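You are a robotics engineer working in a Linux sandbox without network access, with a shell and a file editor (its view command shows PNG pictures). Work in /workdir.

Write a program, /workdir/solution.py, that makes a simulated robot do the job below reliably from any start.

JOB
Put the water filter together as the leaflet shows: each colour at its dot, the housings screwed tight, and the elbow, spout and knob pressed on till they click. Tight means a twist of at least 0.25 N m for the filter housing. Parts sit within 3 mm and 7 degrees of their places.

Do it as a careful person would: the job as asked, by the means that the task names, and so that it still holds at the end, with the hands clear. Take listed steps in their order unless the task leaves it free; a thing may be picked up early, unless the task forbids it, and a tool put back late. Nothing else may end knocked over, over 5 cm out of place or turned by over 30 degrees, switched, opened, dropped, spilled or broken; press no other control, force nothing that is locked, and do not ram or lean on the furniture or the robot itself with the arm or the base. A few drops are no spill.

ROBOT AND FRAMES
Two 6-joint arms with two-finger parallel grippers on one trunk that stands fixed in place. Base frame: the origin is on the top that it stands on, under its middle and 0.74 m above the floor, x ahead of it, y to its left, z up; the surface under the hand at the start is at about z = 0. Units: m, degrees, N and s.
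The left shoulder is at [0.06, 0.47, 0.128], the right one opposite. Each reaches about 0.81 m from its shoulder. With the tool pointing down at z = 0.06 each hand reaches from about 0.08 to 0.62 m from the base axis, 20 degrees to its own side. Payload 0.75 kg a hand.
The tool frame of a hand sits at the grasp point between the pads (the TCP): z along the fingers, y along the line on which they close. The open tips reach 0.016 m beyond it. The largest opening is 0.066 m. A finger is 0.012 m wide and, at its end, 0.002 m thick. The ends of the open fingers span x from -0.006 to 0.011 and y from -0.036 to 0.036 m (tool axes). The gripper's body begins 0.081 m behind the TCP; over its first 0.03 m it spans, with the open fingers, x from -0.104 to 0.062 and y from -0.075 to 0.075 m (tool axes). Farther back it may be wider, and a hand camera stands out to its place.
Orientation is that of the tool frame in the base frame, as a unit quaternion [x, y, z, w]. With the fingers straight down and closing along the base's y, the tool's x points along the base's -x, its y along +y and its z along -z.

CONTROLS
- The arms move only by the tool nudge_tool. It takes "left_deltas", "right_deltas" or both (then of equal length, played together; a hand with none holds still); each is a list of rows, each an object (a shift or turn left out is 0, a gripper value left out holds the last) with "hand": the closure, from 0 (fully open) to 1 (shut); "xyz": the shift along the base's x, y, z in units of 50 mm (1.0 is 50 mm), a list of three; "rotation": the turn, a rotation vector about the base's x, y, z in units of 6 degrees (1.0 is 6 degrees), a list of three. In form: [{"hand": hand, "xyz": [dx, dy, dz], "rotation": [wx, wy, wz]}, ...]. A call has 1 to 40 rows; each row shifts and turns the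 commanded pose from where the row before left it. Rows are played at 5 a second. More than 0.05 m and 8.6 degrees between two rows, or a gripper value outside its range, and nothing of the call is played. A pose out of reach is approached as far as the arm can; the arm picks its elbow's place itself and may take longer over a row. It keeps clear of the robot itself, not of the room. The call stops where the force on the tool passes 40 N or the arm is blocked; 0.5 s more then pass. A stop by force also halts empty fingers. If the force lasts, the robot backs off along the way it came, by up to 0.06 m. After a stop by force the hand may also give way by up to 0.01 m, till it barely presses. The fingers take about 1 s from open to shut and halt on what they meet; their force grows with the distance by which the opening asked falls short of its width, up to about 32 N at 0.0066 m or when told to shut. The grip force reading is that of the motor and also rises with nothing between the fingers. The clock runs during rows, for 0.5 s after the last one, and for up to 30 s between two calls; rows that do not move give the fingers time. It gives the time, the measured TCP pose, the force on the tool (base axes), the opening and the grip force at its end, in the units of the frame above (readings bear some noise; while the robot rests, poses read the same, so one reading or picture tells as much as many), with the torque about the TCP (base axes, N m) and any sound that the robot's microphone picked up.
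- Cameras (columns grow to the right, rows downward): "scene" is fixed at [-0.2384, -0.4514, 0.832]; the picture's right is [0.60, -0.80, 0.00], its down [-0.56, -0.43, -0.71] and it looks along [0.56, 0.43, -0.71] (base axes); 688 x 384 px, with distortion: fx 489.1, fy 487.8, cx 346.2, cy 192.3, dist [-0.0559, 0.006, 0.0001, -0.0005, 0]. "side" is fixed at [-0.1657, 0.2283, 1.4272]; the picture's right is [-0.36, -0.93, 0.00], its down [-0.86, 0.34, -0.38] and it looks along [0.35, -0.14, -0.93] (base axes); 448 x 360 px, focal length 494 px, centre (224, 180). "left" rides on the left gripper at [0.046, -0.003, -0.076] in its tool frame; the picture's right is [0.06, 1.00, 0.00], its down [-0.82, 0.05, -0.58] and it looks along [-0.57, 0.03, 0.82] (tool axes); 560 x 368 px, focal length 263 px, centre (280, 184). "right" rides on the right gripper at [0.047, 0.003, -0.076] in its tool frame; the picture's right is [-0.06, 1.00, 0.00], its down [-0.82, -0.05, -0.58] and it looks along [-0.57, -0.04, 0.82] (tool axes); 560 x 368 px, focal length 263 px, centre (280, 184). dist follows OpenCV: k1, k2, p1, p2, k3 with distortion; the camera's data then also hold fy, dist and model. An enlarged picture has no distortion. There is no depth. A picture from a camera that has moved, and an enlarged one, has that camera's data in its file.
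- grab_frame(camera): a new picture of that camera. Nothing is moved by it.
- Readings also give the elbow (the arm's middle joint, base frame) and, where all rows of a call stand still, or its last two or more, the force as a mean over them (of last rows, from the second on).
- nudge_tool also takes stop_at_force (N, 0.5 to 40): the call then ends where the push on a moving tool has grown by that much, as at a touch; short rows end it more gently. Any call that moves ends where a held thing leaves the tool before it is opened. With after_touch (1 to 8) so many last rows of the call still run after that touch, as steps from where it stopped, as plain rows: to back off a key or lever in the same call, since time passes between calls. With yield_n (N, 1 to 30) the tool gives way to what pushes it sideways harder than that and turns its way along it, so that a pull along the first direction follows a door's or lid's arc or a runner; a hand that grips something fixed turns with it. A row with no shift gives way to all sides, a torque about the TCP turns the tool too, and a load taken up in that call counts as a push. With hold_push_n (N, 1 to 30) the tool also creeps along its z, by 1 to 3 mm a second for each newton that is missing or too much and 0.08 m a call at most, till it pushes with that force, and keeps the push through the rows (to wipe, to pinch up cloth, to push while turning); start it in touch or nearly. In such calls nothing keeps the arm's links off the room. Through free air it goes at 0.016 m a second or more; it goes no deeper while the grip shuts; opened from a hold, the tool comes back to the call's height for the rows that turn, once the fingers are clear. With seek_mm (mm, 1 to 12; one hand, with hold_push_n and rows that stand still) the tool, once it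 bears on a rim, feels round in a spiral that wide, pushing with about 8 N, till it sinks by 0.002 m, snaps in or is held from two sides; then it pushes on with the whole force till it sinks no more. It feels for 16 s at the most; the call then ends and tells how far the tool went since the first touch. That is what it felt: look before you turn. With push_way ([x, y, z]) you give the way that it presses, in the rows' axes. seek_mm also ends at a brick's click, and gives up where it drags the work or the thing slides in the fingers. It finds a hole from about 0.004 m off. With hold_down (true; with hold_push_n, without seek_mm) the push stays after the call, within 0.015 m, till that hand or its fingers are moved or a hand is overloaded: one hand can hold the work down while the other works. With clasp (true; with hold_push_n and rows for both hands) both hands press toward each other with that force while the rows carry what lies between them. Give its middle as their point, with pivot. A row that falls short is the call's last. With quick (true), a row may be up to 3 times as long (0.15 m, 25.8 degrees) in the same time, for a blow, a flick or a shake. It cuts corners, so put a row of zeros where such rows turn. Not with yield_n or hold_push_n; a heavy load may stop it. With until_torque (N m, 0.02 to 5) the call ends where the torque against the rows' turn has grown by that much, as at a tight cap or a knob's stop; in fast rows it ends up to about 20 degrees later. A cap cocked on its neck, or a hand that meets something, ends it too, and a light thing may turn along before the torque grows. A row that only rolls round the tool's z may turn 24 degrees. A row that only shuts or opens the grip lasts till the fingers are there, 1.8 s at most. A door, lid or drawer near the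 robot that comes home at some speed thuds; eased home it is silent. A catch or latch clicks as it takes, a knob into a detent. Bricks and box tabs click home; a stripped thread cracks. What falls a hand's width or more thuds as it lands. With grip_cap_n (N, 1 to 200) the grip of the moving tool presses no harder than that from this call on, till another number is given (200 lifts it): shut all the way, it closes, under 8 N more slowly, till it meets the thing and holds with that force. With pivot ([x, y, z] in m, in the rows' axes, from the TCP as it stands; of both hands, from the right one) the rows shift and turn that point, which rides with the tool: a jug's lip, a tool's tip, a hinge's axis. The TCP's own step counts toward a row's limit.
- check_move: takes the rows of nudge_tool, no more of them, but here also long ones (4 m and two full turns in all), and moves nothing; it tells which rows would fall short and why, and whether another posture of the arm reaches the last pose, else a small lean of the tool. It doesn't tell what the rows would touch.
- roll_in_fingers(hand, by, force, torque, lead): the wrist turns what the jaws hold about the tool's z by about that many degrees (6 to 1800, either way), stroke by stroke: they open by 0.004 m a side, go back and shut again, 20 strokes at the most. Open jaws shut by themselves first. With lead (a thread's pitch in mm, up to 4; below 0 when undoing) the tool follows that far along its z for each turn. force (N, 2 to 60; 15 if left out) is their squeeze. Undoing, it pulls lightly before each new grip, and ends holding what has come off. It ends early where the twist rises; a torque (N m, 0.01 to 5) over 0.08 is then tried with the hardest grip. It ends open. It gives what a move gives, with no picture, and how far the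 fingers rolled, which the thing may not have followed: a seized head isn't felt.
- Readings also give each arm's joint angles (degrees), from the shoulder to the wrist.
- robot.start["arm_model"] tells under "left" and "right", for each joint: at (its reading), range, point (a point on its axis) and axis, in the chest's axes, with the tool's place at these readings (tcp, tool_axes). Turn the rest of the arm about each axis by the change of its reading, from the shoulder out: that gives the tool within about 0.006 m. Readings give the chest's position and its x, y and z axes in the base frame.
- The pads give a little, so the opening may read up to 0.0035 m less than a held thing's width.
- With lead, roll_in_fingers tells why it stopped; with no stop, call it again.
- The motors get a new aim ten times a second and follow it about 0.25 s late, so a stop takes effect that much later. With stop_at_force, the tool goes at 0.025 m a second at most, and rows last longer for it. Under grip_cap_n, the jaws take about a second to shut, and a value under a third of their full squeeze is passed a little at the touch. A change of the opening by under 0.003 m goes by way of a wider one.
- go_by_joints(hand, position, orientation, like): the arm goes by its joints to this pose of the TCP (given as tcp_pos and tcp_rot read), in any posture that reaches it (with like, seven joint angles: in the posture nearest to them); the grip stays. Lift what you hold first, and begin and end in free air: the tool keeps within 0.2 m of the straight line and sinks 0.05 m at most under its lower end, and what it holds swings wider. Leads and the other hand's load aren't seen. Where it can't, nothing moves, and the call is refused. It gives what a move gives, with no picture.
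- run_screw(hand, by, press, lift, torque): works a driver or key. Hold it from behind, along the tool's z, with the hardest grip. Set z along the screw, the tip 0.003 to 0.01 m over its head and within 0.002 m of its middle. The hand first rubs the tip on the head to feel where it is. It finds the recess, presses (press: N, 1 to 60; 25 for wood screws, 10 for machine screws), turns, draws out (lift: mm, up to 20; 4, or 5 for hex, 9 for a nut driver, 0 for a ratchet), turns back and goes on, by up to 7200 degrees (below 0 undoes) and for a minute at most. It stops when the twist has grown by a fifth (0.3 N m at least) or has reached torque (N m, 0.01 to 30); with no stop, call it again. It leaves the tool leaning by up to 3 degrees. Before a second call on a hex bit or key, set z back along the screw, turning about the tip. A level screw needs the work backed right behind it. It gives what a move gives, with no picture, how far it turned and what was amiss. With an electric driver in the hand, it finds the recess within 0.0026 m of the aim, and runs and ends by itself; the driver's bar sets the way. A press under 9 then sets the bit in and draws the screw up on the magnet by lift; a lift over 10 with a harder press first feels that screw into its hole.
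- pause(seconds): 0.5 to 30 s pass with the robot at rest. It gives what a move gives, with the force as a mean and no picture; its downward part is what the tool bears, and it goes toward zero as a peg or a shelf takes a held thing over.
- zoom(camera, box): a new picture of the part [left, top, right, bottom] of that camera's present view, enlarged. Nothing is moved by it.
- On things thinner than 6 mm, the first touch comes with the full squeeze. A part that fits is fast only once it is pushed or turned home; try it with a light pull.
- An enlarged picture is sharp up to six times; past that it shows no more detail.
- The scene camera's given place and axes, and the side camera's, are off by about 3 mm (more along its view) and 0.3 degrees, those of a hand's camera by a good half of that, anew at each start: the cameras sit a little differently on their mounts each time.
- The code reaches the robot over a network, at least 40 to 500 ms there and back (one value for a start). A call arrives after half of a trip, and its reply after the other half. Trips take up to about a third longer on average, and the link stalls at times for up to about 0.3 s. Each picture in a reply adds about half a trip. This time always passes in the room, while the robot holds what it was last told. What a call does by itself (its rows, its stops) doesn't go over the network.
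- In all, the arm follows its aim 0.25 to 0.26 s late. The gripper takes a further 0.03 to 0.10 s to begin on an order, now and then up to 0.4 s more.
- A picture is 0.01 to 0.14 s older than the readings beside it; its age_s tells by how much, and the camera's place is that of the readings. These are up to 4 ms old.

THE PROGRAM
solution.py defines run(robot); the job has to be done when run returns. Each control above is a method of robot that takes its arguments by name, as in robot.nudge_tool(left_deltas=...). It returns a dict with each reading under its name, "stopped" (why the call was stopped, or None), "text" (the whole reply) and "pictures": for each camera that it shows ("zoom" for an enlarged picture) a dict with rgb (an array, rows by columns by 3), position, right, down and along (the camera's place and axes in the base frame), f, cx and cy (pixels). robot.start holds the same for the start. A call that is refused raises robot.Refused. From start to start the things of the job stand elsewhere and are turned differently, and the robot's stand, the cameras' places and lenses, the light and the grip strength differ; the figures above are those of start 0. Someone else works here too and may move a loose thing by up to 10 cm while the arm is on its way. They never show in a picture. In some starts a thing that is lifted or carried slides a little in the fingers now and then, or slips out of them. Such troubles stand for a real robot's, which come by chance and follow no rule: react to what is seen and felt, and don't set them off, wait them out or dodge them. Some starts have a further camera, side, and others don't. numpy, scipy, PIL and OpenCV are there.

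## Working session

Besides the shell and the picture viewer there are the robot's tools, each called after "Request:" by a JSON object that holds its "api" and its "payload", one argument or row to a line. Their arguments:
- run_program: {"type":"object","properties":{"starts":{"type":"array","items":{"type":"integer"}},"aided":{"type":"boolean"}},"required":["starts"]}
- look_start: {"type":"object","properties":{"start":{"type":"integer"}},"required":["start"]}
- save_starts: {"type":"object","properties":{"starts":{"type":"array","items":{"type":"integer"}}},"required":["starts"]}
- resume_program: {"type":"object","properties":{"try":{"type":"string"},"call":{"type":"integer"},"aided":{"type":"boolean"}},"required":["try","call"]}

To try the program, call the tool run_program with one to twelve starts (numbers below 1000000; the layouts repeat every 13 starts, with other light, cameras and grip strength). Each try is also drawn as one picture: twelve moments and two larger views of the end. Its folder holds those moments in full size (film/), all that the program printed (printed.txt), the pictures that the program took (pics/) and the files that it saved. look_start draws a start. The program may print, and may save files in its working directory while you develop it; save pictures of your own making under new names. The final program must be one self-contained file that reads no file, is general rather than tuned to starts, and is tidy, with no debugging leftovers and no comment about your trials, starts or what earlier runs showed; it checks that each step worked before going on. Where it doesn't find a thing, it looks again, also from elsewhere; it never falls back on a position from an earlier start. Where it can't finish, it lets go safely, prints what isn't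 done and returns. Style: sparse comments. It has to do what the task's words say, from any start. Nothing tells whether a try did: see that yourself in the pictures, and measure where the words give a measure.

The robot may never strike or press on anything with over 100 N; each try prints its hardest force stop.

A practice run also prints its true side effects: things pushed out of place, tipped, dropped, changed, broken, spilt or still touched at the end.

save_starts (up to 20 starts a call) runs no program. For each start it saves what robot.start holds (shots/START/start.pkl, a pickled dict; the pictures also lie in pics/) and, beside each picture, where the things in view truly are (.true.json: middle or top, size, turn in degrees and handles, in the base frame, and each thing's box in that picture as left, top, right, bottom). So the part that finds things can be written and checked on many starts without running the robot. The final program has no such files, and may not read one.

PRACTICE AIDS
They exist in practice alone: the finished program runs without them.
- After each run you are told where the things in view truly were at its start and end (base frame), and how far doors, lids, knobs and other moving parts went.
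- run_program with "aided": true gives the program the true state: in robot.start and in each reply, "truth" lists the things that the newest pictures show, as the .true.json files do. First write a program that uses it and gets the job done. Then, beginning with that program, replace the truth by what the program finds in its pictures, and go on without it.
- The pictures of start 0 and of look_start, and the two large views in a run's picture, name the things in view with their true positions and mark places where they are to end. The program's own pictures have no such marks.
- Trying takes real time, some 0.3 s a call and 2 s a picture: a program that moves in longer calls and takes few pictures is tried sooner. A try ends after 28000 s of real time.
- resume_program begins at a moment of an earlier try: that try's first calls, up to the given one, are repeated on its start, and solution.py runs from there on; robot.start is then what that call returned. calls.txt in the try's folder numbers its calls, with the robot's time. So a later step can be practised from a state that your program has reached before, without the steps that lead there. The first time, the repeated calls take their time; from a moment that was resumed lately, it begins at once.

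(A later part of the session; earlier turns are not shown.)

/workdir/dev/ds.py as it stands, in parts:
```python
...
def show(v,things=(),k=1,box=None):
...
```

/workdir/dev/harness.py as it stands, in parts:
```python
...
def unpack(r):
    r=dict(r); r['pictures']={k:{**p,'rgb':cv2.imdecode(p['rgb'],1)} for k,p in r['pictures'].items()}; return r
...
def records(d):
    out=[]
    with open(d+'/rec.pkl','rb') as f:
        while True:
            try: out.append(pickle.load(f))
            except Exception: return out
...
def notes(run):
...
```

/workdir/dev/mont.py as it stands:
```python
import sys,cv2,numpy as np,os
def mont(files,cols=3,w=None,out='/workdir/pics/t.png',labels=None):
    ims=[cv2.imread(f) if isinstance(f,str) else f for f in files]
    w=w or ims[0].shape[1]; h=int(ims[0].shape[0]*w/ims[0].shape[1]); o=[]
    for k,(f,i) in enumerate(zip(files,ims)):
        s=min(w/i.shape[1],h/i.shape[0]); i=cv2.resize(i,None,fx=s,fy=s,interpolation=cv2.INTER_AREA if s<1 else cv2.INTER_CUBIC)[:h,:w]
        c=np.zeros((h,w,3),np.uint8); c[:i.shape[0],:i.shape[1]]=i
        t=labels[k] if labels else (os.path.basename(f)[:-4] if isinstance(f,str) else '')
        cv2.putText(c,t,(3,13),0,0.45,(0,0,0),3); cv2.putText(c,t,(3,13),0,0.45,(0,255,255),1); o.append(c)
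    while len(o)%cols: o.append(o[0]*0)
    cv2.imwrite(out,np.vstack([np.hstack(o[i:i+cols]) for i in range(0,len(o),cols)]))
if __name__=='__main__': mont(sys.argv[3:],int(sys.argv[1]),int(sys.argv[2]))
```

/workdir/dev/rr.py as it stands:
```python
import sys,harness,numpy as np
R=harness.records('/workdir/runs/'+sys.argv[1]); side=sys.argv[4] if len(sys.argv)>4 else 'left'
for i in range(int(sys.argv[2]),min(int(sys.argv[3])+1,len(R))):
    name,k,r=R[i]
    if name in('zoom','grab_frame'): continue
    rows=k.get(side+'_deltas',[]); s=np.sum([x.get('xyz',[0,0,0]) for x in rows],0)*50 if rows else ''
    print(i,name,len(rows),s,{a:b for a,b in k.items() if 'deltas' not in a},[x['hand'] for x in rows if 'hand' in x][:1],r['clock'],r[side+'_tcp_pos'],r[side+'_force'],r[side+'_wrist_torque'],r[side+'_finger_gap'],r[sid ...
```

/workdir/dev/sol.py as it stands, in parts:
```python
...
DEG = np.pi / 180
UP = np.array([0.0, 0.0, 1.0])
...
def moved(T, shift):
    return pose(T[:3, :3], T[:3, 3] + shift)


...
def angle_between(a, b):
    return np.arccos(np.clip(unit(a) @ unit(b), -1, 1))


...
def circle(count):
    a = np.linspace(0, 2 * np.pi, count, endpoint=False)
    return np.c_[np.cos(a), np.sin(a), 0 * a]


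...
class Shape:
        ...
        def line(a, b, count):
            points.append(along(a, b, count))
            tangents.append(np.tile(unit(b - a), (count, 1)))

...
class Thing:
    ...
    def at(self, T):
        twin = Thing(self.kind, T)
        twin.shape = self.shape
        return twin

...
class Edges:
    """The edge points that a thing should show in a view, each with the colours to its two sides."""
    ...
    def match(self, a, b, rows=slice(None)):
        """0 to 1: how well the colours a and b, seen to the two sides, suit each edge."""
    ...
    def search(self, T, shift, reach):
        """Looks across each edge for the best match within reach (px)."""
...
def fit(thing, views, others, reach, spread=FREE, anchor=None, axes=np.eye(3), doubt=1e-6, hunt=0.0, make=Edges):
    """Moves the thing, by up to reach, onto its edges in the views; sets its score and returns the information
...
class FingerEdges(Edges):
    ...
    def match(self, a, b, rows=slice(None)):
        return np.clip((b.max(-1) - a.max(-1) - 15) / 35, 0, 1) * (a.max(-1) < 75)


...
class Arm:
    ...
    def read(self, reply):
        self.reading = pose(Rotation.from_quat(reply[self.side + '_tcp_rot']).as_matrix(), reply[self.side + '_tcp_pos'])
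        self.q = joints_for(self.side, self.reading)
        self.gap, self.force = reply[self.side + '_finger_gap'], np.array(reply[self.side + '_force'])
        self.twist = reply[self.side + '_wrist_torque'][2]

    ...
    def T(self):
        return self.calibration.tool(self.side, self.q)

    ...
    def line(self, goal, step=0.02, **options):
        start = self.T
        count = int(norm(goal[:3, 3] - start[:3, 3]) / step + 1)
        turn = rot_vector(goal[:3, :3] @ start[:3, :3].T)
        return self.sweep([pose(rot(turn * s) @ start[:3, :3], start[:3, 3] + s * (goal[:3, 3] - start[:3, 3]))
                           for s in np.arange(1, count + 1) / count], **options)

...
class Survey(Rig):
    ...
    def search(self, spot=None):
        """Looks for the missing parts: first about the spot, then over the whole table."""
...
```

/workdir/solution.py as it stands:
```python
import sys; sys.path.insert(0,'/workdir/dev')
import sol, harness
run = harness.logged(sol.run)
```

```bash
cd /workdir/runs; for s in 1 2 7 10; do echo == $s; grep -E 'TROUBLE|DONE|Not done|put together|screwed|Error' 036_start$s/out.txt | cut -c1-150 | awk '{k=$0; sub(/^[^ ]+ /,"",k); if(k==p){c++}else{if(c)print "   x" c; c=0; print} p=k}END{if(c)print "   x" c}'; done
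```

```text
== 1
115@114 DONE seal
   x1
166@164 TROUBLE the right arm was stopped: stopped in row 3 (right hand): the held thing left the tool; the commanded pose is now the measured one [38
188@194 TROUBLE the seal is not where it was [389.8,472.6,284.4,65.9] [160.7,113.7,7.9,65.8]
214@228 TROUBLE the seal is not in the fingers [389.4,470.7,284.9,65.9] [129.,172.1,5.,0.]
333@318 TROUBLE no seal is to be seen [368.6,359.5,288.4,65.9] [354.4,-355.3,286.8,42.3]
344@333 DONE seal
   x1
467@418 TROUBLE no grip on the seal is within reach [368.1,359.8,287.5,65.9] [355.8,-355.,291.5,42.3]
585@498 TROUBLE no seal is to be seen [368.2,360.4,287.9,65.9] [357.5,-358.4,289.6,42.5]
596@512 DONE seal
   x1
621@541 TROUBLE the seal is not where it was [387.7,471.1,282.,65.9] [437.,-71.1,81.2,42.5]
633@553 DONE seal
   x1
755@636 TROUBLE no grip on the seal is within reach [368.4,361.6,288.3,65.9] [353.9,-353.2,289.8,42.5]
873@716 TROUBLE no grip on the seal is within reach [367.8,360.7,287.3,65.9] [353.3,-354.4,290.5,42.5]
991@798 TROUBLE no grip on the seal is within reach [367.7,362.8,287.1,65.9] [355.5,-354.8,290.8,42.5]
1005@817 TROUBLE no grip on the seal is within reach [385.4,470.4,286.4,65.9] [375.7,-465.2,288.2,42.5]
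1122@895 TROUBLE no grip on the seal is within reach [367.2,360.4,288.5,65.9] [354.5,-352.8,291.,42.5]
Not done: seal, washer, washer, washer, sediment cartridge, carbon cartridge, mineral cartridge, cap, cap, cap, housing, housing, housing, flow limite
== 2
129@154 DONE seal
   x1
205@244 TROUBLE the seal does not go in [409.2,-55.3,60.,52.8] [381.4,-478.7,283.7,65.8]
223@262 DONE seal
   x1
232@274 TROUBLE the seal is not where it was [382.3,466.2,286.3,65.9] [231.4,-44.,65.2,65.8]
277@327 DONE seal
307@360 DONE washer
333@390 TROUBLE the left arm cannot reach [417.7,31.9,63.2,43.6] [373.6,-476.9,283.9,65.8]
343@400 DONE washer
   x1
352@409 DONE seal
404@471 DONE washer
442@512 DONE sediment cartridge
474@547 DONE carbon cartridge
490@569 TROUBLE the base is not where it was [410.7,-57.9,135.1,34.6] [371.3,-479.3,284.4,43.6]
512@593 DONE carbon cartridge
516@596 DONE sediment cartridge
521@602 DONE washer
525@607 TROUBLE the mineral cartridge is not where it was [379.9,463.4,284.6,65.8] [261.8,-19.9,91.4,49.6]
537@621 DONE carbon cartridge
541@624 DONE sediment cartridge
550@633 DONE washer
590@679 DONE mineral cartridge
622@719 DONE cap
   x1
678@784 TROUBLE the fingers do not get down to the cap [379.8,466.9,286.8,57.4] [155.,-338.2,26.,58.3]
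730@849 DONE cap
858@1050 screwed 0.38 0 -5.55
860@1050 DONE housing
1015@1290 screwed 0.91 0 -80.70
1017@1290 DONE housing
1139@1486 screwed 0.56 0 -121.21
1141@1486 DONE housing
1169@1518 DONE flow limiter
1201@1552 DONE check valve
1259@1620 DONE elbow
1297@1662 DONE spout
1335@1705 DONE knob
The filter is put together.
== 7
129@123 DONE seal
   x2
220@204 DONE washer
   x2
345@312 DONE sediment cartridge
375@339 DONE carbon cartridge
407@366 DONE mineral cartridge
442@397 DONE cap
   x2
673@688 screwed 0.49 0 -117.09
675@688 DONE housing
827@899 screwed 0.57 0 -108.83
829@899 DONE housing
934@1050 TROUBLE the housing is not where it was [400.2,39.4,118.5,66.] [370.2,-466.5,283.9,66.1]
945@1058 TROUBLE the base is not where it was [368.5,75.1,221.5,66.] [370.2,-466.5,283.9,66.1]
953@1063 TROUBLE the base is not where it was [371.7,74.6,220.7,66.] [370.2,-466.5,284.,66.1]
961@1068 TROUBLE the base is not where it was [371.2,74.7,222.5,66.] [370.2,-466.5,284.,66.1]
969@1072 TROUBLE the base is not where it was [373.4,76.3,221.1,66.] [370.1,-466.5,284.,66.1]
977@1077 TROUBLE the base is not where it was [371.2,77.9,222.1,66.] [370.1,-466.5,284.,66.1]
985@1082 TROUBLE the base is not where it was [373.3,75.,222.8,66.] [370.1,-466.5,284.,66.1]
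993@1086 TROUBLE the base is not where it was [369.1,78.8,220.3,66.] [370.1,-466.5,284.,66.1]
1001@1091 TROUBLE the base is not where it was [370.3,74.1,222.3,66.] [370.1,-466.6,283.7,66.1]
1009@1096 TROUBLE the base is not where it was [372.8,77.4,220.6,66.] [370.1,-466.6,283.7,66.1]
1017@1100 TROUBLE the base is not where it was [372.4,75.4,222.4,66.] [370.1,-466.6,283.7,66.1]
1025@1105 TROUBLE the base is not where it was [370.4,79.1,222.1,66.] [370.1,-466.6,283.7,66.1]
1033@1110 TROUBLE the base is not where it was [370.,76.4,222.5,66.] [370.1,-466.6,283.7,66.1]
1041@1114 TROUBLE the base is not where it was [372.1,75.5,221.2,66.] [370.1,-466.6,283.7,66.1]
1049@1119 TROUBLE the base is not where it was [371.,76.4,222.3,66.] [370.1,-466.6,283.7,66.1]
1057@1124 TROUBLE the base is not where it was [371.,77.8,223.3,66.] [370.1,-466.6,283.7,66.1]
1065@1128 TROUBLE the base is not where it was [371.2,79.,222.5,66.] [370.1,-466.7,283.7,66.1]
1073@1133 TROUBLE the base is not where it was [373.2,74.8,223.4,66.] [370.1,-466.6,283.7,66.1]
1081@1138 TROUBLE the base is not where it was [370.,79.,222.7,66.] [370.1,-466.6,283.7,66.1]
1089@1143 TROUBLE the base is not where it was [372.5,76.5,220.3,66.] [370.1,-466.6,283.7,66.1]
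1097@1148 TROUBLE the base is not where it was [371.7,76.1,224.,66.] [370.1,-466.6,283.7,66.1]
1105@1152 TROUBLE the base is not where it was [367.3,77.2,220.7,66.] [370.1,-466.7,283.7,66.1]
1113@1157 TROUBLE the base is not where it was [370.6,77.1,219.6,66.] [370.1,-466.6,283.7,66.1]
Not done: housing, flow limiter, check valve, elbow, spout, knob
== 10
125@126 DONE seal
   x2
235@244 DONE washer
   x1
279@286 TROUBLE the left arm was stopped: stopped in row 3 (left hand): the held thing left the tool; the commanded pose is now the measured one [628.
304@313 TROUBLE the washer is not in the fingers [630.2,304.6,6.1,0.] [371.1,-467.,284.7,66.1]
370@390 DONE washer
402@422 DONE sediment cartridge
437@456 DONE carbon cartridge
451@471 TROUBLE the base is not where it was [432.2,-74.9,133.3,34.9] [372.1,-464.7,283.9,44.]
474@494 DONE carbon cartridge
478@496 DONE sediment cartridge
483@502 DONE washer
518@534 TROUBLE the right arm cannot reach [381.,474.6,283.6,66.] [437.1,-67.2,85.8,50.]
530@547 DONE carbon cartridge
534@548 DONE sediment cartridge
539@554 DONE mineral cartridge
567@584 DONE cap
   x2
640@658 TROUBLE the base is not where it was [382.7,474.7,283.2,57.5] [437.,17.8,212.7,53.3]
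662@686 DONE cap
   x2
802@887 screwed 0.59 1 101.98
804@887 DONE housing
939@1091 screwed 0.43 0 -55.96
941@1091 DONE housing
941@1091 TROUBLE no grip on the housing is within reach [421.1,111.2,153.8,66.1] [370.8,-465.4,283.5,65.9]
955@1106 TROUBLE no grip on the housing is within reach [381.,476.3,284.2,66.1] [374.3,-464.1,283.1,65.9]
1024@1151 TROUBLE no grip on the housing is within reach [373.9,548.3,285.4,66.1] [360.5,-544.7,286.,65.9]
1094@1205 TROUBLE no grip on the housing is within reach [371.2,548.5,281.4,66.1] [359.8,-546.9,290.,65.9]
1164@1260 TROUBLE no grip on the housing is within reach [372.4,548.9,283.5,66.1] [361.8,-545.9,287.7,65.9]
1192@1300 TROUBLE the left arm was stopped: stopped in row 9 (left hand): the force on the tool passed its limit at 40 N (the readings are from after 
1262@1345 TROUBLE no grip on the housing is within reach [373.9,548.7,282.4,66.1] [360.7,-543.2,289.3,65.9]
1332@1399 TROUBLE no grip on the housing is within reach [372.5,549.3,283.7,66.1] [361.9,-543.5,286.5,65.9]
1402@1453 TROUBLE no grip on the housing is within reach [374.5,549.2,284.4,66.1] [360.8,-544.1,288.8,65.9]
1430@1494 TROUBLE the left arm was stopped: stopped in row 9 (left hand): the force on the tool passed its limit at 40 N (the readings are from after 
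1502@1541 TROUBLE no grip on the housing is within reach [373.7,549.1,282.,66.1] [360.,-546.8,291.5,65.9]
1572@1595 TROUBLE no grip on the housing is within reach [373.3,549.3,283.5,66.1] [359.7,-545.,289.5,65.9]
1699@1691 TROUBLE no housing is to be seen [365.,362.2,285.8,66.1] [350.2,-360.1,292.3,65.9]
1713@1713 DONE cap
Not done: housing, flow limiter, check valve, elbow, spout, knob
```

```bash
cd /workdir/runs; for s in 1 2 7 10; do ls -l --time-style=full-iso 036_start$s/ck | sort -k7 | sed -n '2p;$p' | awk '{print $7,$9}'; ls -l --time-style=full-iso 036_start$s/film.png 036_start$s/out.txt| awk '{print $7,$9}'; done; ls -l --time-style=full-iso ../solution.py; du -sh 036_*; df -h /workdir | tail -1; free -m; nproc
```

```text
04:06:20.007926441 c115.ck
04:33:30.975061298 c1240.ck
00:00:00.000000000 036_start1/film.png
04:33:41.791126425 036_start1/out.txt
04:07:17.779273727 c129.ck
05:09:42.286523392 c1335.ck
00:00:00.000000000 036_start2/film.png
05:09:57.986493044 036_start2/out.txt
04:06:56.075281086 c129.ck
04:50:44.092102390 c1113.ck
00:00:00.000000000 036_start7/film.png
04:50:48.558433045 036_start7/out.txt
04:06:46.594342890 c125.ck
05:02:07.076078334 c1838.ck
00:00:00.000000000 036_start10/film.png
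05:02:14.751472821 036_start10/out.txt
-rw-r--r-- 1 agent agent 96 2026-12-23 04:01:15.825666525 +0000 ../solution.py
402M	036_start1
488M	036_start10
244M	036_start2
208M	036_start7
/dev/vda        252G  5.5G   76G   7% /
               total        used        free      shared  buff/cache   available
Mem:            3984         378        3548          13         295        3606
Swap:              0           0           0
2
```

View /workdir/runs/036_start2/film.png

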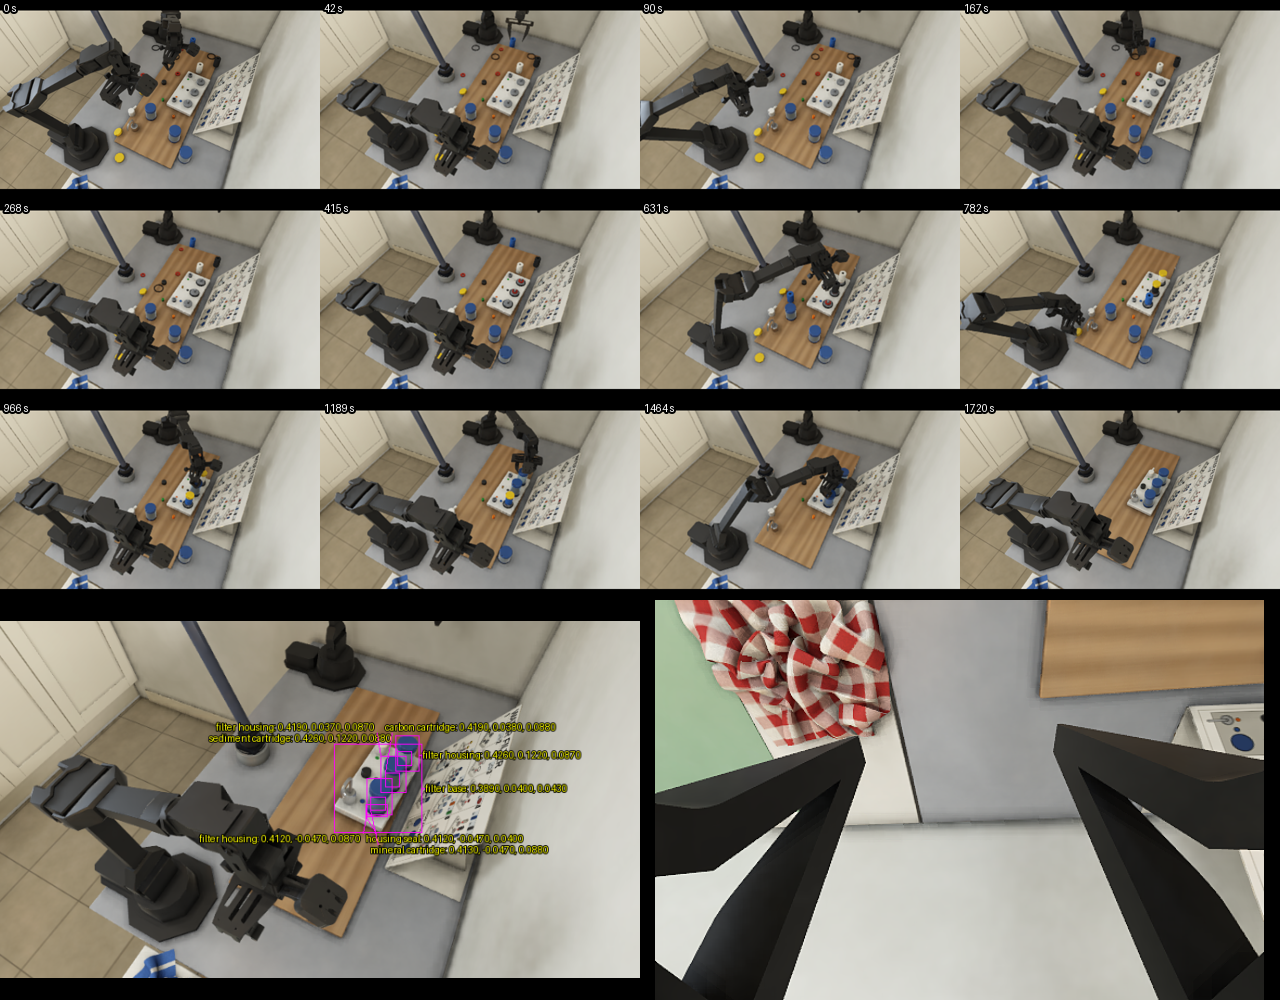

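```bash
cd /workdir/runs; python - <<'EOF'
import os,re,glob
for s in (2,7):
    d=f'036_start{s}'; L=open(d+'/out.txt').read().split('\n'); t0=None; last=''; prev=(0,0,None)
    for l in L:
        m=re.match(r'(\d+)@(\d+)',l)
        if m: last=l; n,c=int(m[1]),int(m[2])
        if l.startswith('ck '):
            w=os.path.getmtime(f'{d}/ck/{l[3:]}.ck')
            if prev[2] and n-prev[0]>24: print(s,l,'calls',n-prev[0],'sim',c-prev[1],'wall',round(w-prev[2]),last.split(' ',1)[1][:30])
            prev=(n,c,w)
EOF
```

```text
2 ck c163 calls 34 sim 37 wall 72 DONE seal
2 ck c205 calls 42 sim 53 wall 96 TROUBLE the seal does not go i
2 ck c277 calls 31 sim 33 wall 78 DONE seal
2 ck c307 calls 30 sim 33 wall 53 DONE washer
2 ck c333 calls 26 sim 30 wall 56 TROUBLE the left arm cannot re
2 ck c404 calls 32 sim 35 wall 53 DONE washer
2 ck c442 calls 38 sim 41 wall 68 DONE sediment cartridge
2 ck c474 calls 32 sim 35 wall 55 DONE carbon cartridge
2 ck c521 calls 31 sim 33 wall 49 DONE washer
2 ck c559 calls 34 sim 39 wall 53 found mineral cartridge 0.68 [
2 ck c590 calls 31 sim 33 wall 71 DONE mineral cartridge
2 ck c622 calls 32 sim 40 wall 60 DONE cap
2 ck c659 calls 37 sim 44 wall 86 DONE cap
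2 ck c730 calls 33 sim 37 wall 69 DONE cap
2 ck c772 calls 42 sim 47 wall 134 seated housing 0.79 [-0.2,0.2,
2 ck c860 calls 88 sim 154 wall 530 DONE housing
2 ck c926 calls 45 sim 54 wall 99 seated housing 0.73 [-0.3,-0.8
2 ck c1017 calls 91 sim 158 wall 628 DONE housing
2 ck c1053 calls 36 sim 43 wall 89 seated housing 0.72 [-0.4,0.,-
2 ck c1141 calls 88 sim 153 wall 632 DONE housing
2 ck c1169 calls 28 sim 32 wall 59 DONE flow limiter
2 ck c1201 calls 32 sim 34 wall 66 DONE check valve
2 ck c1259 calls 39 sim 44 wall 84 DONE elbow
2 ck c1297 calls 38 sim 42 wall 69 DONE spout
2 ck c1335 calls 38 sim 43 wall 83 DONE knob
7 ck c158 calls 29 sim 26 wall 51 DONE seal
7 ck c189 calls 31 sim 27 wall 53 DONE seal
7 ck c220 calls 31 sim 28 wall 44 DONE washer
7 ck c254 calls 34 sim 28 wall 49 DONE washer
7 ck c306 calls 33 sim 28 wall 52 DONE washer
7 ck c345 calls 39 sim 32 wall 63 DONE sediment cartridge
7 ck c375 calls 30 sim 27 wall 57 DONE carbon cartridge
7 ck c407 calls 32 sim 27 wall 64 DONE mineral cartridge
7 ck c442 calls 35 sim 31 wall 69 DONE cap
7 ck c497 calls 34 sim 34 wall 49 DONE cap
7 ck c526 calls 29 sim 26 wall 53 DONE cap
7 ck c584 calls 38 sim 43 wall 114 seated housing 0.66 [-0.3,-0.6
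7 ck c675 calls 91 sim 138 wall 522 DONE housing
7 ck c736 calls 40 sim 43 wall 70 seated housing 0.63 [-0.5,-0.9
7 ck c829 calls 93 sim 141 wall 463 DONE housing
7 ck c868 calls 39 sim 39 wall 78 seated housing 0.76 [-0.7,0.1,
7 ck c934 calls 66 sim 112 wall 393 TROUBLE the housing is not whe
```

```bash
cd /workdir/runs; grep -v ' trim \|  low \|  turn' 036_start1/out.txt | sed -n '24,90p' | cut -c1-170
```

```text
99@101 grip 0.77 [0.645,0.51,-0.24] [0.1,1.2,-0.9] gap 54.00 23.10
103@106[3] held seal 0.78 [-1.5,0.1,0.1] [-0.2,-0.1,-0.]
103@106[4] base 0.54 0.94 [0.1,0.,0.2] [0.407,0.016,-1.577]
107@110 enter -0.36 [-0.9,0.5,8.6] 0.67 [-0.9,0.,1.]
109@110[5] held seal 0.77 [-0.,-0.,0.1] [-0.3,0.,0.]
111@112 down -0.69 [-2.8,3.,3.2]
115@114[6] base 0.56 1.02 [0.,0.1,0.2] [0.407,0.016,-1.576]
115@114[7] seated seal 0.82 [-0.1,-0.5,-1.1] [0.1,-0.5,-0.]
115@114 DONE seal
ck c115
115@114 PLAN seal [0.,31.] left True 0.34 7.95 8.00 [277.8,111.4,14.1]
119@118[8] sight seal 0.69 [-0.1,0.5,0.5] z 12.07 tilt 0.12
122@120[9] sight seal 0.67 [-0.1,0.3,0.3] z 12.39 tilt 0.25
125@123 grip -0.65 [-0.1,0.4,-1.6] [0.1,0.5,-1.7] gap 53.70 22.40
127@128 ASTRAY [0.9,-1.5,10.8] [0.1,0.9,0.1] [3.9,-3.4,0.8]
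131@129[10] held seal 0.84 [-0.4,0.1,-0.2] [0.,-0.1,0.]
131@129[11] base 0.54 3.63 [0.,0.3,0.5] [0.407,0.016,-1.574]
142@140 enter 0.46 [-0.7,0.3,9.5] 0.69 [-3.,3.6,2.]
144@140[12] held seal 0.75 [0.,-0.1,-0.1] [0.1,-3.,0.1]
147@143 down -1.26 [-3.4,3.1,2.4]
151@146[13] base 0.58 3.43 [-0.1,0.1,0.1] [0.407,0.016,-1.574]
151@146[14] seated seal 0.79 [-0.2,0.5,0.4] [-0.1,-0.5,4.4]
151@146 DONE seal
ck c151
151@146 PLAN seal [85.,31.] right True 0.38 7.94 8.00 [159.9,116.2,2.5]
156@155[15] sight seal 0.79 [2.1,-0.4,0.3] z 0.35 tilt 0.19
159@156[16] sight seal 0.76 [-0.3,-1.,1.3] z 1.63 tilt 0.16
164@162 grip 0.83 [0.918,0.032,-0.172] [1.12,0.006,-0.219] gap 53.50 22.60
Trouble: the right arm was stopped: stopped in row 3 (right hand): the held thing left the tool; the commanded pose is now the measured one.
166@164 TROUBLE the right arm was stopped: stopped in row 3 (right hand): the held thing left the tool; the commanded pose is now the measured one [384.2,472.3,284.2,65.9
ck c166
181@187 found seal 0.86 [159.4,116.5,2.3] 0.11
ck c181
181@187 PLAN seal [85.,31.] right True 0.42 7.92 8.00 [159.4,116.5,2.3]
185@193[17] sight seal 0.79 [1.527,0.909,0.042] z -0.18 tilt 0.18
188@194[18] sight seal 0.00 [0.,0.,0.] z -0.18 tilt 0.18
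Trouble: the seal is not where it was.
188@194 TROUBLE the seal is not where it was [389.8,472.6,284.4,65.9] [160.7,113.7,7.9,65.8]
ck c188
203@216 found seal 0.85 [127.2,172.2,2.4] 0.08
ck c203
203@216 PLAN seal [85.,31.] right True 1.22 21.93 22.00 [127.2,172.2,2.4]
207@222[19] sight seal 0.80 [1.8,-1.7,1.7] z 1.68 tilt 0.20
210@224[20] sight seal 0.47 [0.389,-1.217,0.295] z 1.97 tilt 0.78
214@228 grip -0.38 [0.,0.1,-1.4] [-0.1,1.4,1.2] gap 0.00 18.00
Trouble: the seal is not in the fingers.
214@228 TROUBLE the seal is not in the fingers [389.4,470.7,284.9,65.9] [129.,172.1,5.,0.]
ck c214
ck c333
Trouble: no seal is to be seen.
333@318 TROUBLE no seal is to be seen [368.6,359.5,288.4,65.9] [354.4,-355.3,286.8,42.3]
ck c333
344@333[21] base 0.68 0.57 [0.1,0.,-0.2] [0.407,0.015,-1.577]
344@333[22] seated seal 0.66 [-0.2,0.3,-0.4] [-0.2,-0.4,2.4]
344@333 DONE seal
348@334[23] base 0.59 3.14 [0.1,0.1,0.2] [0.407,0.015,-1.575]
348@334[24] seated seal 0.57 [-0.1,-0.4,-2.1] [-0.5,-0.4,0.]
348@334 DONE seal
353@340[25] base 0.61 4.01 [0.227,-0.132,0.729] [0.407,0.016,-1.577]
353@340[26] seated seal 0.05 [-0.,-0.3,-1.7] [-0.9,-0.3,0.1]
467@418 found seal 0.42 [644.6,238.1,19.9] 48.69
ck c467
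Trouble: no grip on the seal is within reach.
467@418 TROUBLE no grip on the seal is within reach [368.1,359.8,287.5,65.9] [355.8,-355.,291.5,42.3]
ck c467
ck c585
Trouble: no seal is to be seen.
```

```bash
cd /workdir/runs/036_start1; python ../../dev/mont.py 3 520 fits/015* fits/016* fits/017* fits/018* fits/019* fits/020*; python ../../dev/rr.py 036_start1 160 168 right | cut -c1-220; python ../../dev/rr.py 036_start1 208 222 right | cut -c1-220
```

```text
160 nudge_tool 1 [-1.4    0.893 -5.946] {} [] 157.3 [0.1568, 0.1183, 0.0214] [0.2, 0.7, 1.0] [-0.08, -0.01, -0.06] 0.0663 0.1 None {}
161 nudge_tool 1 [ 1.569 -2.084 -0.13 ] {} [] 158.3 [0.1571, 0.1148, 0.0186] [-0.4, -3.6, 0.0] [0.06, 0.03, -0.03] 0.0663 0.0 None {}
162 nudge_tool 1 [0.655 3.53  0.605] {} [] 159.1 [0.1585, 0.1174, 0.0179] [-0.6, -3.4, -0.2] [0.03, 0.05, 0.0] 0.0663 0.1 None {}
163 nudge_tool 1 [-0.005  0.055 -2.136] {} [] 159.8 [0.1586, 0.1176, 0.0174] [-0.1, -0.5, 1.2] [-0.02, 0.04, -0.01] 0.0663 0.1 None {}
164 nudge_tool 1 [0 0 0] {} [1.0] 161.5 [0.1588, 0.1176, 0.0174] [-1.0, 0.0, 3.0] [-0.09, -0.02, -0.04] 0.0535 22.6 None {}
165 nudge_tool 3 [ 1.184  3.569 44.319] {} [] 162.7 [0.1596, 0.1196, 0.0359] [0.3, 0.6, 0.5] [-0.07, 0.02, 0.01] 0.0 5.4 stopped in row 3 (right hand): the held thing left the tool; the commanded pose is now the measured
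166 go_by_joints 0  {'hand': 'right', 'position': [0.16024842861352584, 0.12438999033330808, 0.05505753975817512], 'like': [82.2036016812627, 49.84714624845223, 0.0, 48.509502532539905, -5.643140412194909, 72.21184965651
167 nudge_tool 0  {} [] 164.3 [0.1597, 0.1189, 0.0351] [-0.1, 1.5, -0.2] [-0.07, 0.02, 0.0] 0.0 18.1 None {}
168 nudge_tool 1 [0 0 0] {} [0.0] 165.9 [0.1596, 0.1185, 0.0353] [-0.8, -1.2, -0.5] [0.01, 0.06, 0.02] 0.0658 0.1 None {}
208 nudge_tool 2 [  1.37    8.417 -24.149] {} [] 223.7 [0.1229, 0.1644, 0.0258] [-1.0, -6.3, 0.2] [-0.09, 0.0, 0.01] 0.0658 0.1 None {}
211 nudge_tool 1 [ -0.37   -1.651 -13.296] {} [] 224.8 [0.1221, 0.166, 0.0175] [-0.3, -0.6, 1.3] [0.01, 0.02, 0.01] 0.0658 0.0 None {}
212 nudge_tool 1 [0.309 0.84  0.33 ] {} [] 225.6 [0.1223, 0.1651, 0.0147] [-1.6, -5.2, -0.1] [0.08, -0.04, 0.03] 0.0658 0.0 None {}
213 nudge_tool 1 [0.016 1.632 0.682] {} [] 226.4 [0.1224, 0.1672, 0.0142] [-0.2, 0.8, 1.3] [-0.07, -0.05, 0.05] 0.0658 0.0 None {}
214 nudge_tool 1 [0 0 0] {} [1.0] 228.0 [0.1222, 0.1685, 0.0168] [0.1, 1.8, 0.4] [-0.1, -0.02, 0.03] 0.0 18.0 None {}
215 nudge_tool 0  {} [] 228.8 [0.1222, 0.1684, 0.0166] [-0.2, 1.9, 0.3] [-0.06, -0.01, 0.01] 0.0 18.2 None {}
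216 nudge_tool 1 [0 0 0] {} [0.0] 234.4 [0.1226, 0.1682, 0.0155] [0.2, -0.1, 2.4] [-0.07, 0.04, 0.01] 0.0423 0.1 None {}
217 nudge_tool 3 [  5.162 -12.097  43.512] {} [] 235.6 [0.1255, 0.1569, 0.0437] [1.3, 7.4, -1.3] [0.02, -0.04, -0.02] 0.0423 0.0 None {}
218 nudge_tool 4 [  1.582  -3.101 145.382] {} [] 237.0 [0.1261, 0.1576, 0.1843] [0.4, -0.7, -1.6] [0.04, -0.01, 0.03] 0.0423 0.1 None {}
219 nudge_tool 1 [0 0 0] {} [0.0] 237.8 [0.1262, 0.1572, 0.1858] [-0.3, -1.0, -1.6] [0.08, 0.02, -0.01] 0.0423 0.1 None {}
220 nudge_tool 20 [ 245.796 -628.315   92.094] {} [] 242.4 [0.38, -0.4714, 0.3031] [3.0, -0.2, 2.2] [0.03, -0.07, 0.06] 0.0423 0.0 None {}
221 nudge_tool 0  {} [] 246.4 [0.3788, -0.4715, 0.3031] [2.5, 0.6, 2.4] [-0.01, -0.01, 0.06] 0.0423 0.1 None {}
```

View /workdir/pics/t.png

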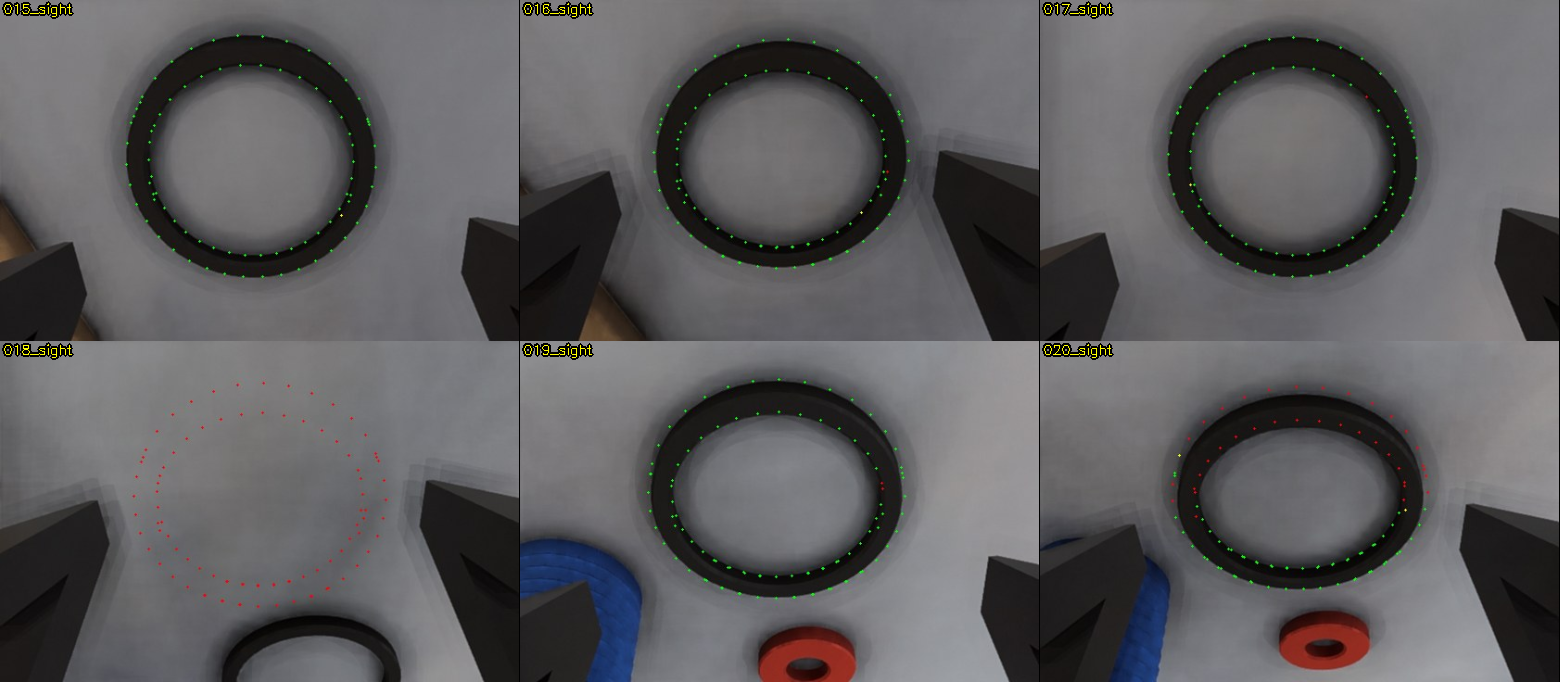

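```bash
cd /workdir/dev; cat > t23.py <<'EOF'
from sol import *
import harness,sys
R=harness.records('/workdir/runs/036_start1')[:216]
for i in range(205,213):
    n,k,r=R[i]; print(i,n,r.get('clock'),r.get('right_tcp_pos'),[ (c,p.get('age_s'),np.round(p['position'],4)) for c,p in r['pictures'].items()])
for k,tag,v,t,o in harness.notes('036_start1'):
    if k in (19,20):
        print(k,t.T[:3,3]*1e3,t.score)
        for z in (0,-.003):
            u=t.at(moved(t.T,UP*z))
            for reach in (.005,.003,.0015): fit(u,[v],o,reach,[.008,.008,.008,.1,.1,.2])
            print('  ',u.T[:3,3]*1e3,u.score,angle_between(u.axis,UP)/DEG)
    if k>20: break
EOF
python t23.py
```

```text
205 nudge_tool 222.4 [0.1224, 0.1552, 0.0509] []
206 grab_frame None None [('right', 0.044, array([0.136, 0.087, 0.106]))]
207 zoom None None [('zoom', 0.041, array([0.136, 0.088, 0.106]))]
208 nudge_tool 223.7 [0.1229, 0.1644, 0.0258] []
209 grab_frame None None [('right', 0.04, array([0.137, 0.096, 0.082]))]
210 zoom None None [('zoom', 0.024, array([0.137, 0.096, 0.082]))]
211 nudge_tool 224.8 [0.1221, 0.166, 0.0175] []
212 nudge_tool 225.6 [0.1223, 0.1651, 0.0147] []
19 [129.01  170.481   1.676] 0.7973079910062734
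   [129.812 166.115   5.509] 0.46984889629423915 3.0865040529873906
   [128.953 167.609   2.286] 0.5101260821704877 4.747721718540206
20 [129.399 169.264   1.971] 0.47352363472951897
   [129.865 167.571   4.445] 0.7403622229306456 0.23231734722125466
   [128.923 167.646   1.761] 0.5149795282942338 4.038385542449278
```

```bash
cd /workdir/dev; cat > t23.py <<'EOF'
from sol import *
import harness,sys,ds
R=harness.records('/workdir/runs/036_start1')[:230]
ims=[]
for k,tag,v,t,o in harness.notes('036_start1'):
    if k in (20,):
        print(k,t.T[:3,3]*1e3,t.score, v.origin, v.f)
        best=[]
        for z in (0,-.003,-.006,.003):
          for y in (-.003,0,.003):
            u=t.at(moved(t.T,np.array([0,y,z])))
            for reach in (.003,.0015): fit(u,[v],o,reach,[.008,.008,.008,.1,.1,.2])
            best.append(u)
        best.sort(key=lambda u:-u.score)
        for u in best[:5]: print('  ',u.T[:3,3]*1e3,u.score,angle_between(u.axis,UP)/DEG)
        cv2.imwrite('/tmp/a0.png',ds.show(v,[best[0]]))
    if k>20: break
for j,i in enumerate((209,206)):
    cv2.imwrite(f'/tmp/a{j+1}.png',harness.unpack(R[i][2])['pictures']['right']['rgb'][...,::-1])
EOF
python t23.py; python mont.py 3 560 /tmp/a0.png /tmp/a1.png /tmp/a2.png
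```

```text
20 [129.399 169.264   1.971] 0.47352363472951897 [0.148 0.095 0.084] 523.8
   [128.807 167.494   1.895] 0.5253452933043348 4.077352914482585
   [128.469 167.366   2.223] 0.517575384826246 4.237787451867448
   [128.85  167.738   1.636] 0.5150524195149472 4.108340935829515
   [129.417 167.097   2.876] 0.49575788740897514 3.621496114413137
   [129.725 167.38    4.173] 0.490277856611296 1.2937569293484168
```

View /workdir/pics/t.png

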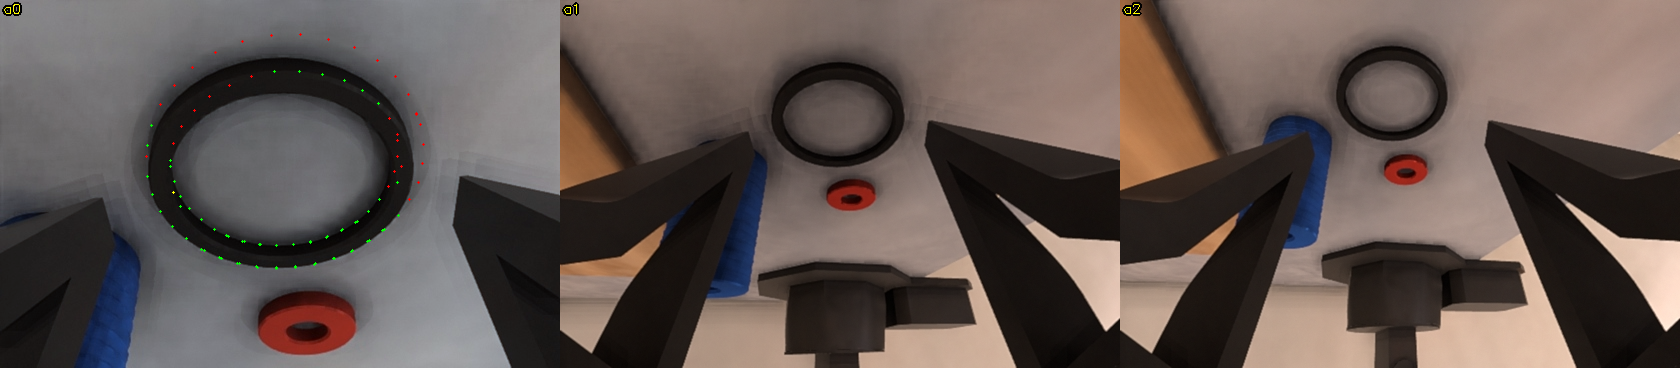

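```bash
cd /workdir/dev; cat > t23.py <<'EOF'
from sol import *
import harness,sys,ds
for k,tag,v,t,o in harness.notes('036_start1'):
    if k in (20,):
        best=[]
        for z in (0,-.004,-.008,.004):
          for y in (-.004,0,.004,.008):
            u=t.at(moved(t.T,np.array([0,y,z])))
            for reach in (.005,.003,.0015): fit(u,[v],o,reach,[.008,.008,.008,.1,.1,.2])
            best.append(u)
        best.sort(key=lambda u:-u.score)
        for u in best[:8]: print('  ',u.T[:3,3]*1e3,u.score,angle_between(u.axis,UP)/DEG)
        cv2.imwrite('/tmp/a0.png',ds.show(v,[best[0]]))
        cv2.imwrite('/tmp/a1.png',ds.show(v,[best[3]]))
    if k>20: break
EOF
python t23.py; python mont.py 2 560 /tmp/a0.png /tmp/a1.png; cat ds.py | head -40
```

```text
   [129.865 167.571   4.445] 0.7403622229306456 0.23231734722125466
   [129.956 166.754   5.266] 0.5514362630419765 0.6807566141073955
   [128.448 167.272   2.337] 0.5138733034093877 4.224265057902571
   [129.069 167.514   1.9  ] 0.5107866995671249 4.206058262498696
   [129.008 167.896   1.483] 0.5053075437005758 4.116306085837774
   [128.828 167.543   1.876] 0.5047579224673719 4.01319868714055
   [129.387 167.6     3.408] 0.4944636229444225 1.8797138490342757
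   [129.019 167.866   1.533] 0.4864206829085981 4.202976576278523
from sol import *
import pickle, glob, json, time
from mont import mont
np.set_printoptions(suppress=True,linewidth=220,precision=3)
def dataset(s):
    rig,views=pickle.load(open(glob.glob(f'/workdir/runs/00[89]_start{s}/state.pkl')[0],'rb'))
    for t in rig.things(): t.shape=Thing(t.kind,t.T).shape
    for v in views: v.refresh()
    return rig,views
def truth(s):
    out={}
    for f in glob.glob(f'/workdir/shots/{s%13}/pics/*.true.json'):
        for t in json.load(open(f))['things']: out[tuple(t['centre'])]=t
    return list(out.values())
def show(v,things=(),k=1,box=None):
    im=np.clip(v.rgb*v.gain,0,255).astype(np.uint8)[:,:,::-1].copy()
    x0=y0=0
    if box is not None:
        x0,y0,x1,y1=[int(b) for b in box]; im=cv2.copyMakeBorder(im,400,400,400,400,cv2.BORDER_CONSTANT)[y0+400:y1+400,x0+400:x1+400]
    im=cv2.resize(im,None,fx=k,fy=k,interpolation=cv2.INTER_CUBIC)
    for t in things:
        for e in getattr(t,'edges',[]):
            if e.view is v:
                for u,w,m in zip(e.uv,e.weight,e.miss):
                    cv2.circle(im,tuple(((u-[x0,y0]+.5)*k-.5).round().astype(int).tolist()),1,(0,255,0) if w>.4 and abs(m)<e.blur*1.3 else (0,255,255) if w>0 and abs(m)<e.blur*1.3 else (0,0,255),-1)
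    return im
def crop(v,t,size=200,dots=True,grow=1.5):
    uv,z=v.project(t.centre); r=grow*t.shape.reach*v.f/z
    r=min(r,380); uv=np.clip(uv,0,v.size)
    return cv2.resize(show(v,[t] if dots else [],size/(2*r),(uv[0]-r,uv[1]-r,uv[0]+r,uv[1]+r)),(size,size))
```

View /workdir/pics/t.png

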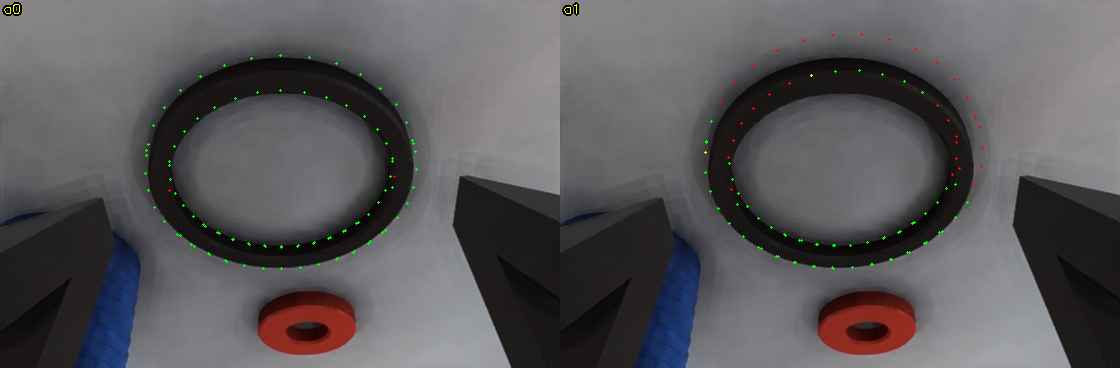

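```bash
cd /workdir/dev; cat > t23.py <<'EOF'
from sol import *
import harness,sys,ds,sol
for k,tag,v,t,o in harness.notes('036_start1'):
    if k in (20,):
        im=ds.show(v,[],2)
        e=Edges(v,t,o)
        e.search(t.T,np.zeros(2),11)
        found=e.uv+e.normal*(e.target-(e.uv*e.normal).sum(1))[:,None]
        for u,f,w in zip(e.uv,found,e.weight):
            cv2.line(im,tuple((2*u).astype(int).tolist()),tuple((2*f).astype(int).tolist()),(0,int(255*w),int(255*(1-w))),1)
            cv2.circle(im,tuple((2*u).astype(int).tolist()),2,(255,255,0),-1)
        cv2.imwrite('/tmp/a0.png',im); print(e.gain,e.scale,len(e),t.T)
    if k>20: break
EOF
python t23.py; python mont.py 1 1120 /tmp/a0.png
```

```text
1.9330337 4864.832763674337 98 [[ 1.    -0.007  0.006  0.129]
 [ 0.007  1.    -0.012  0.169]
 [-0.006  0.012  1.     0.002]
 [ 0.     0.     0.     1.   ]]
```

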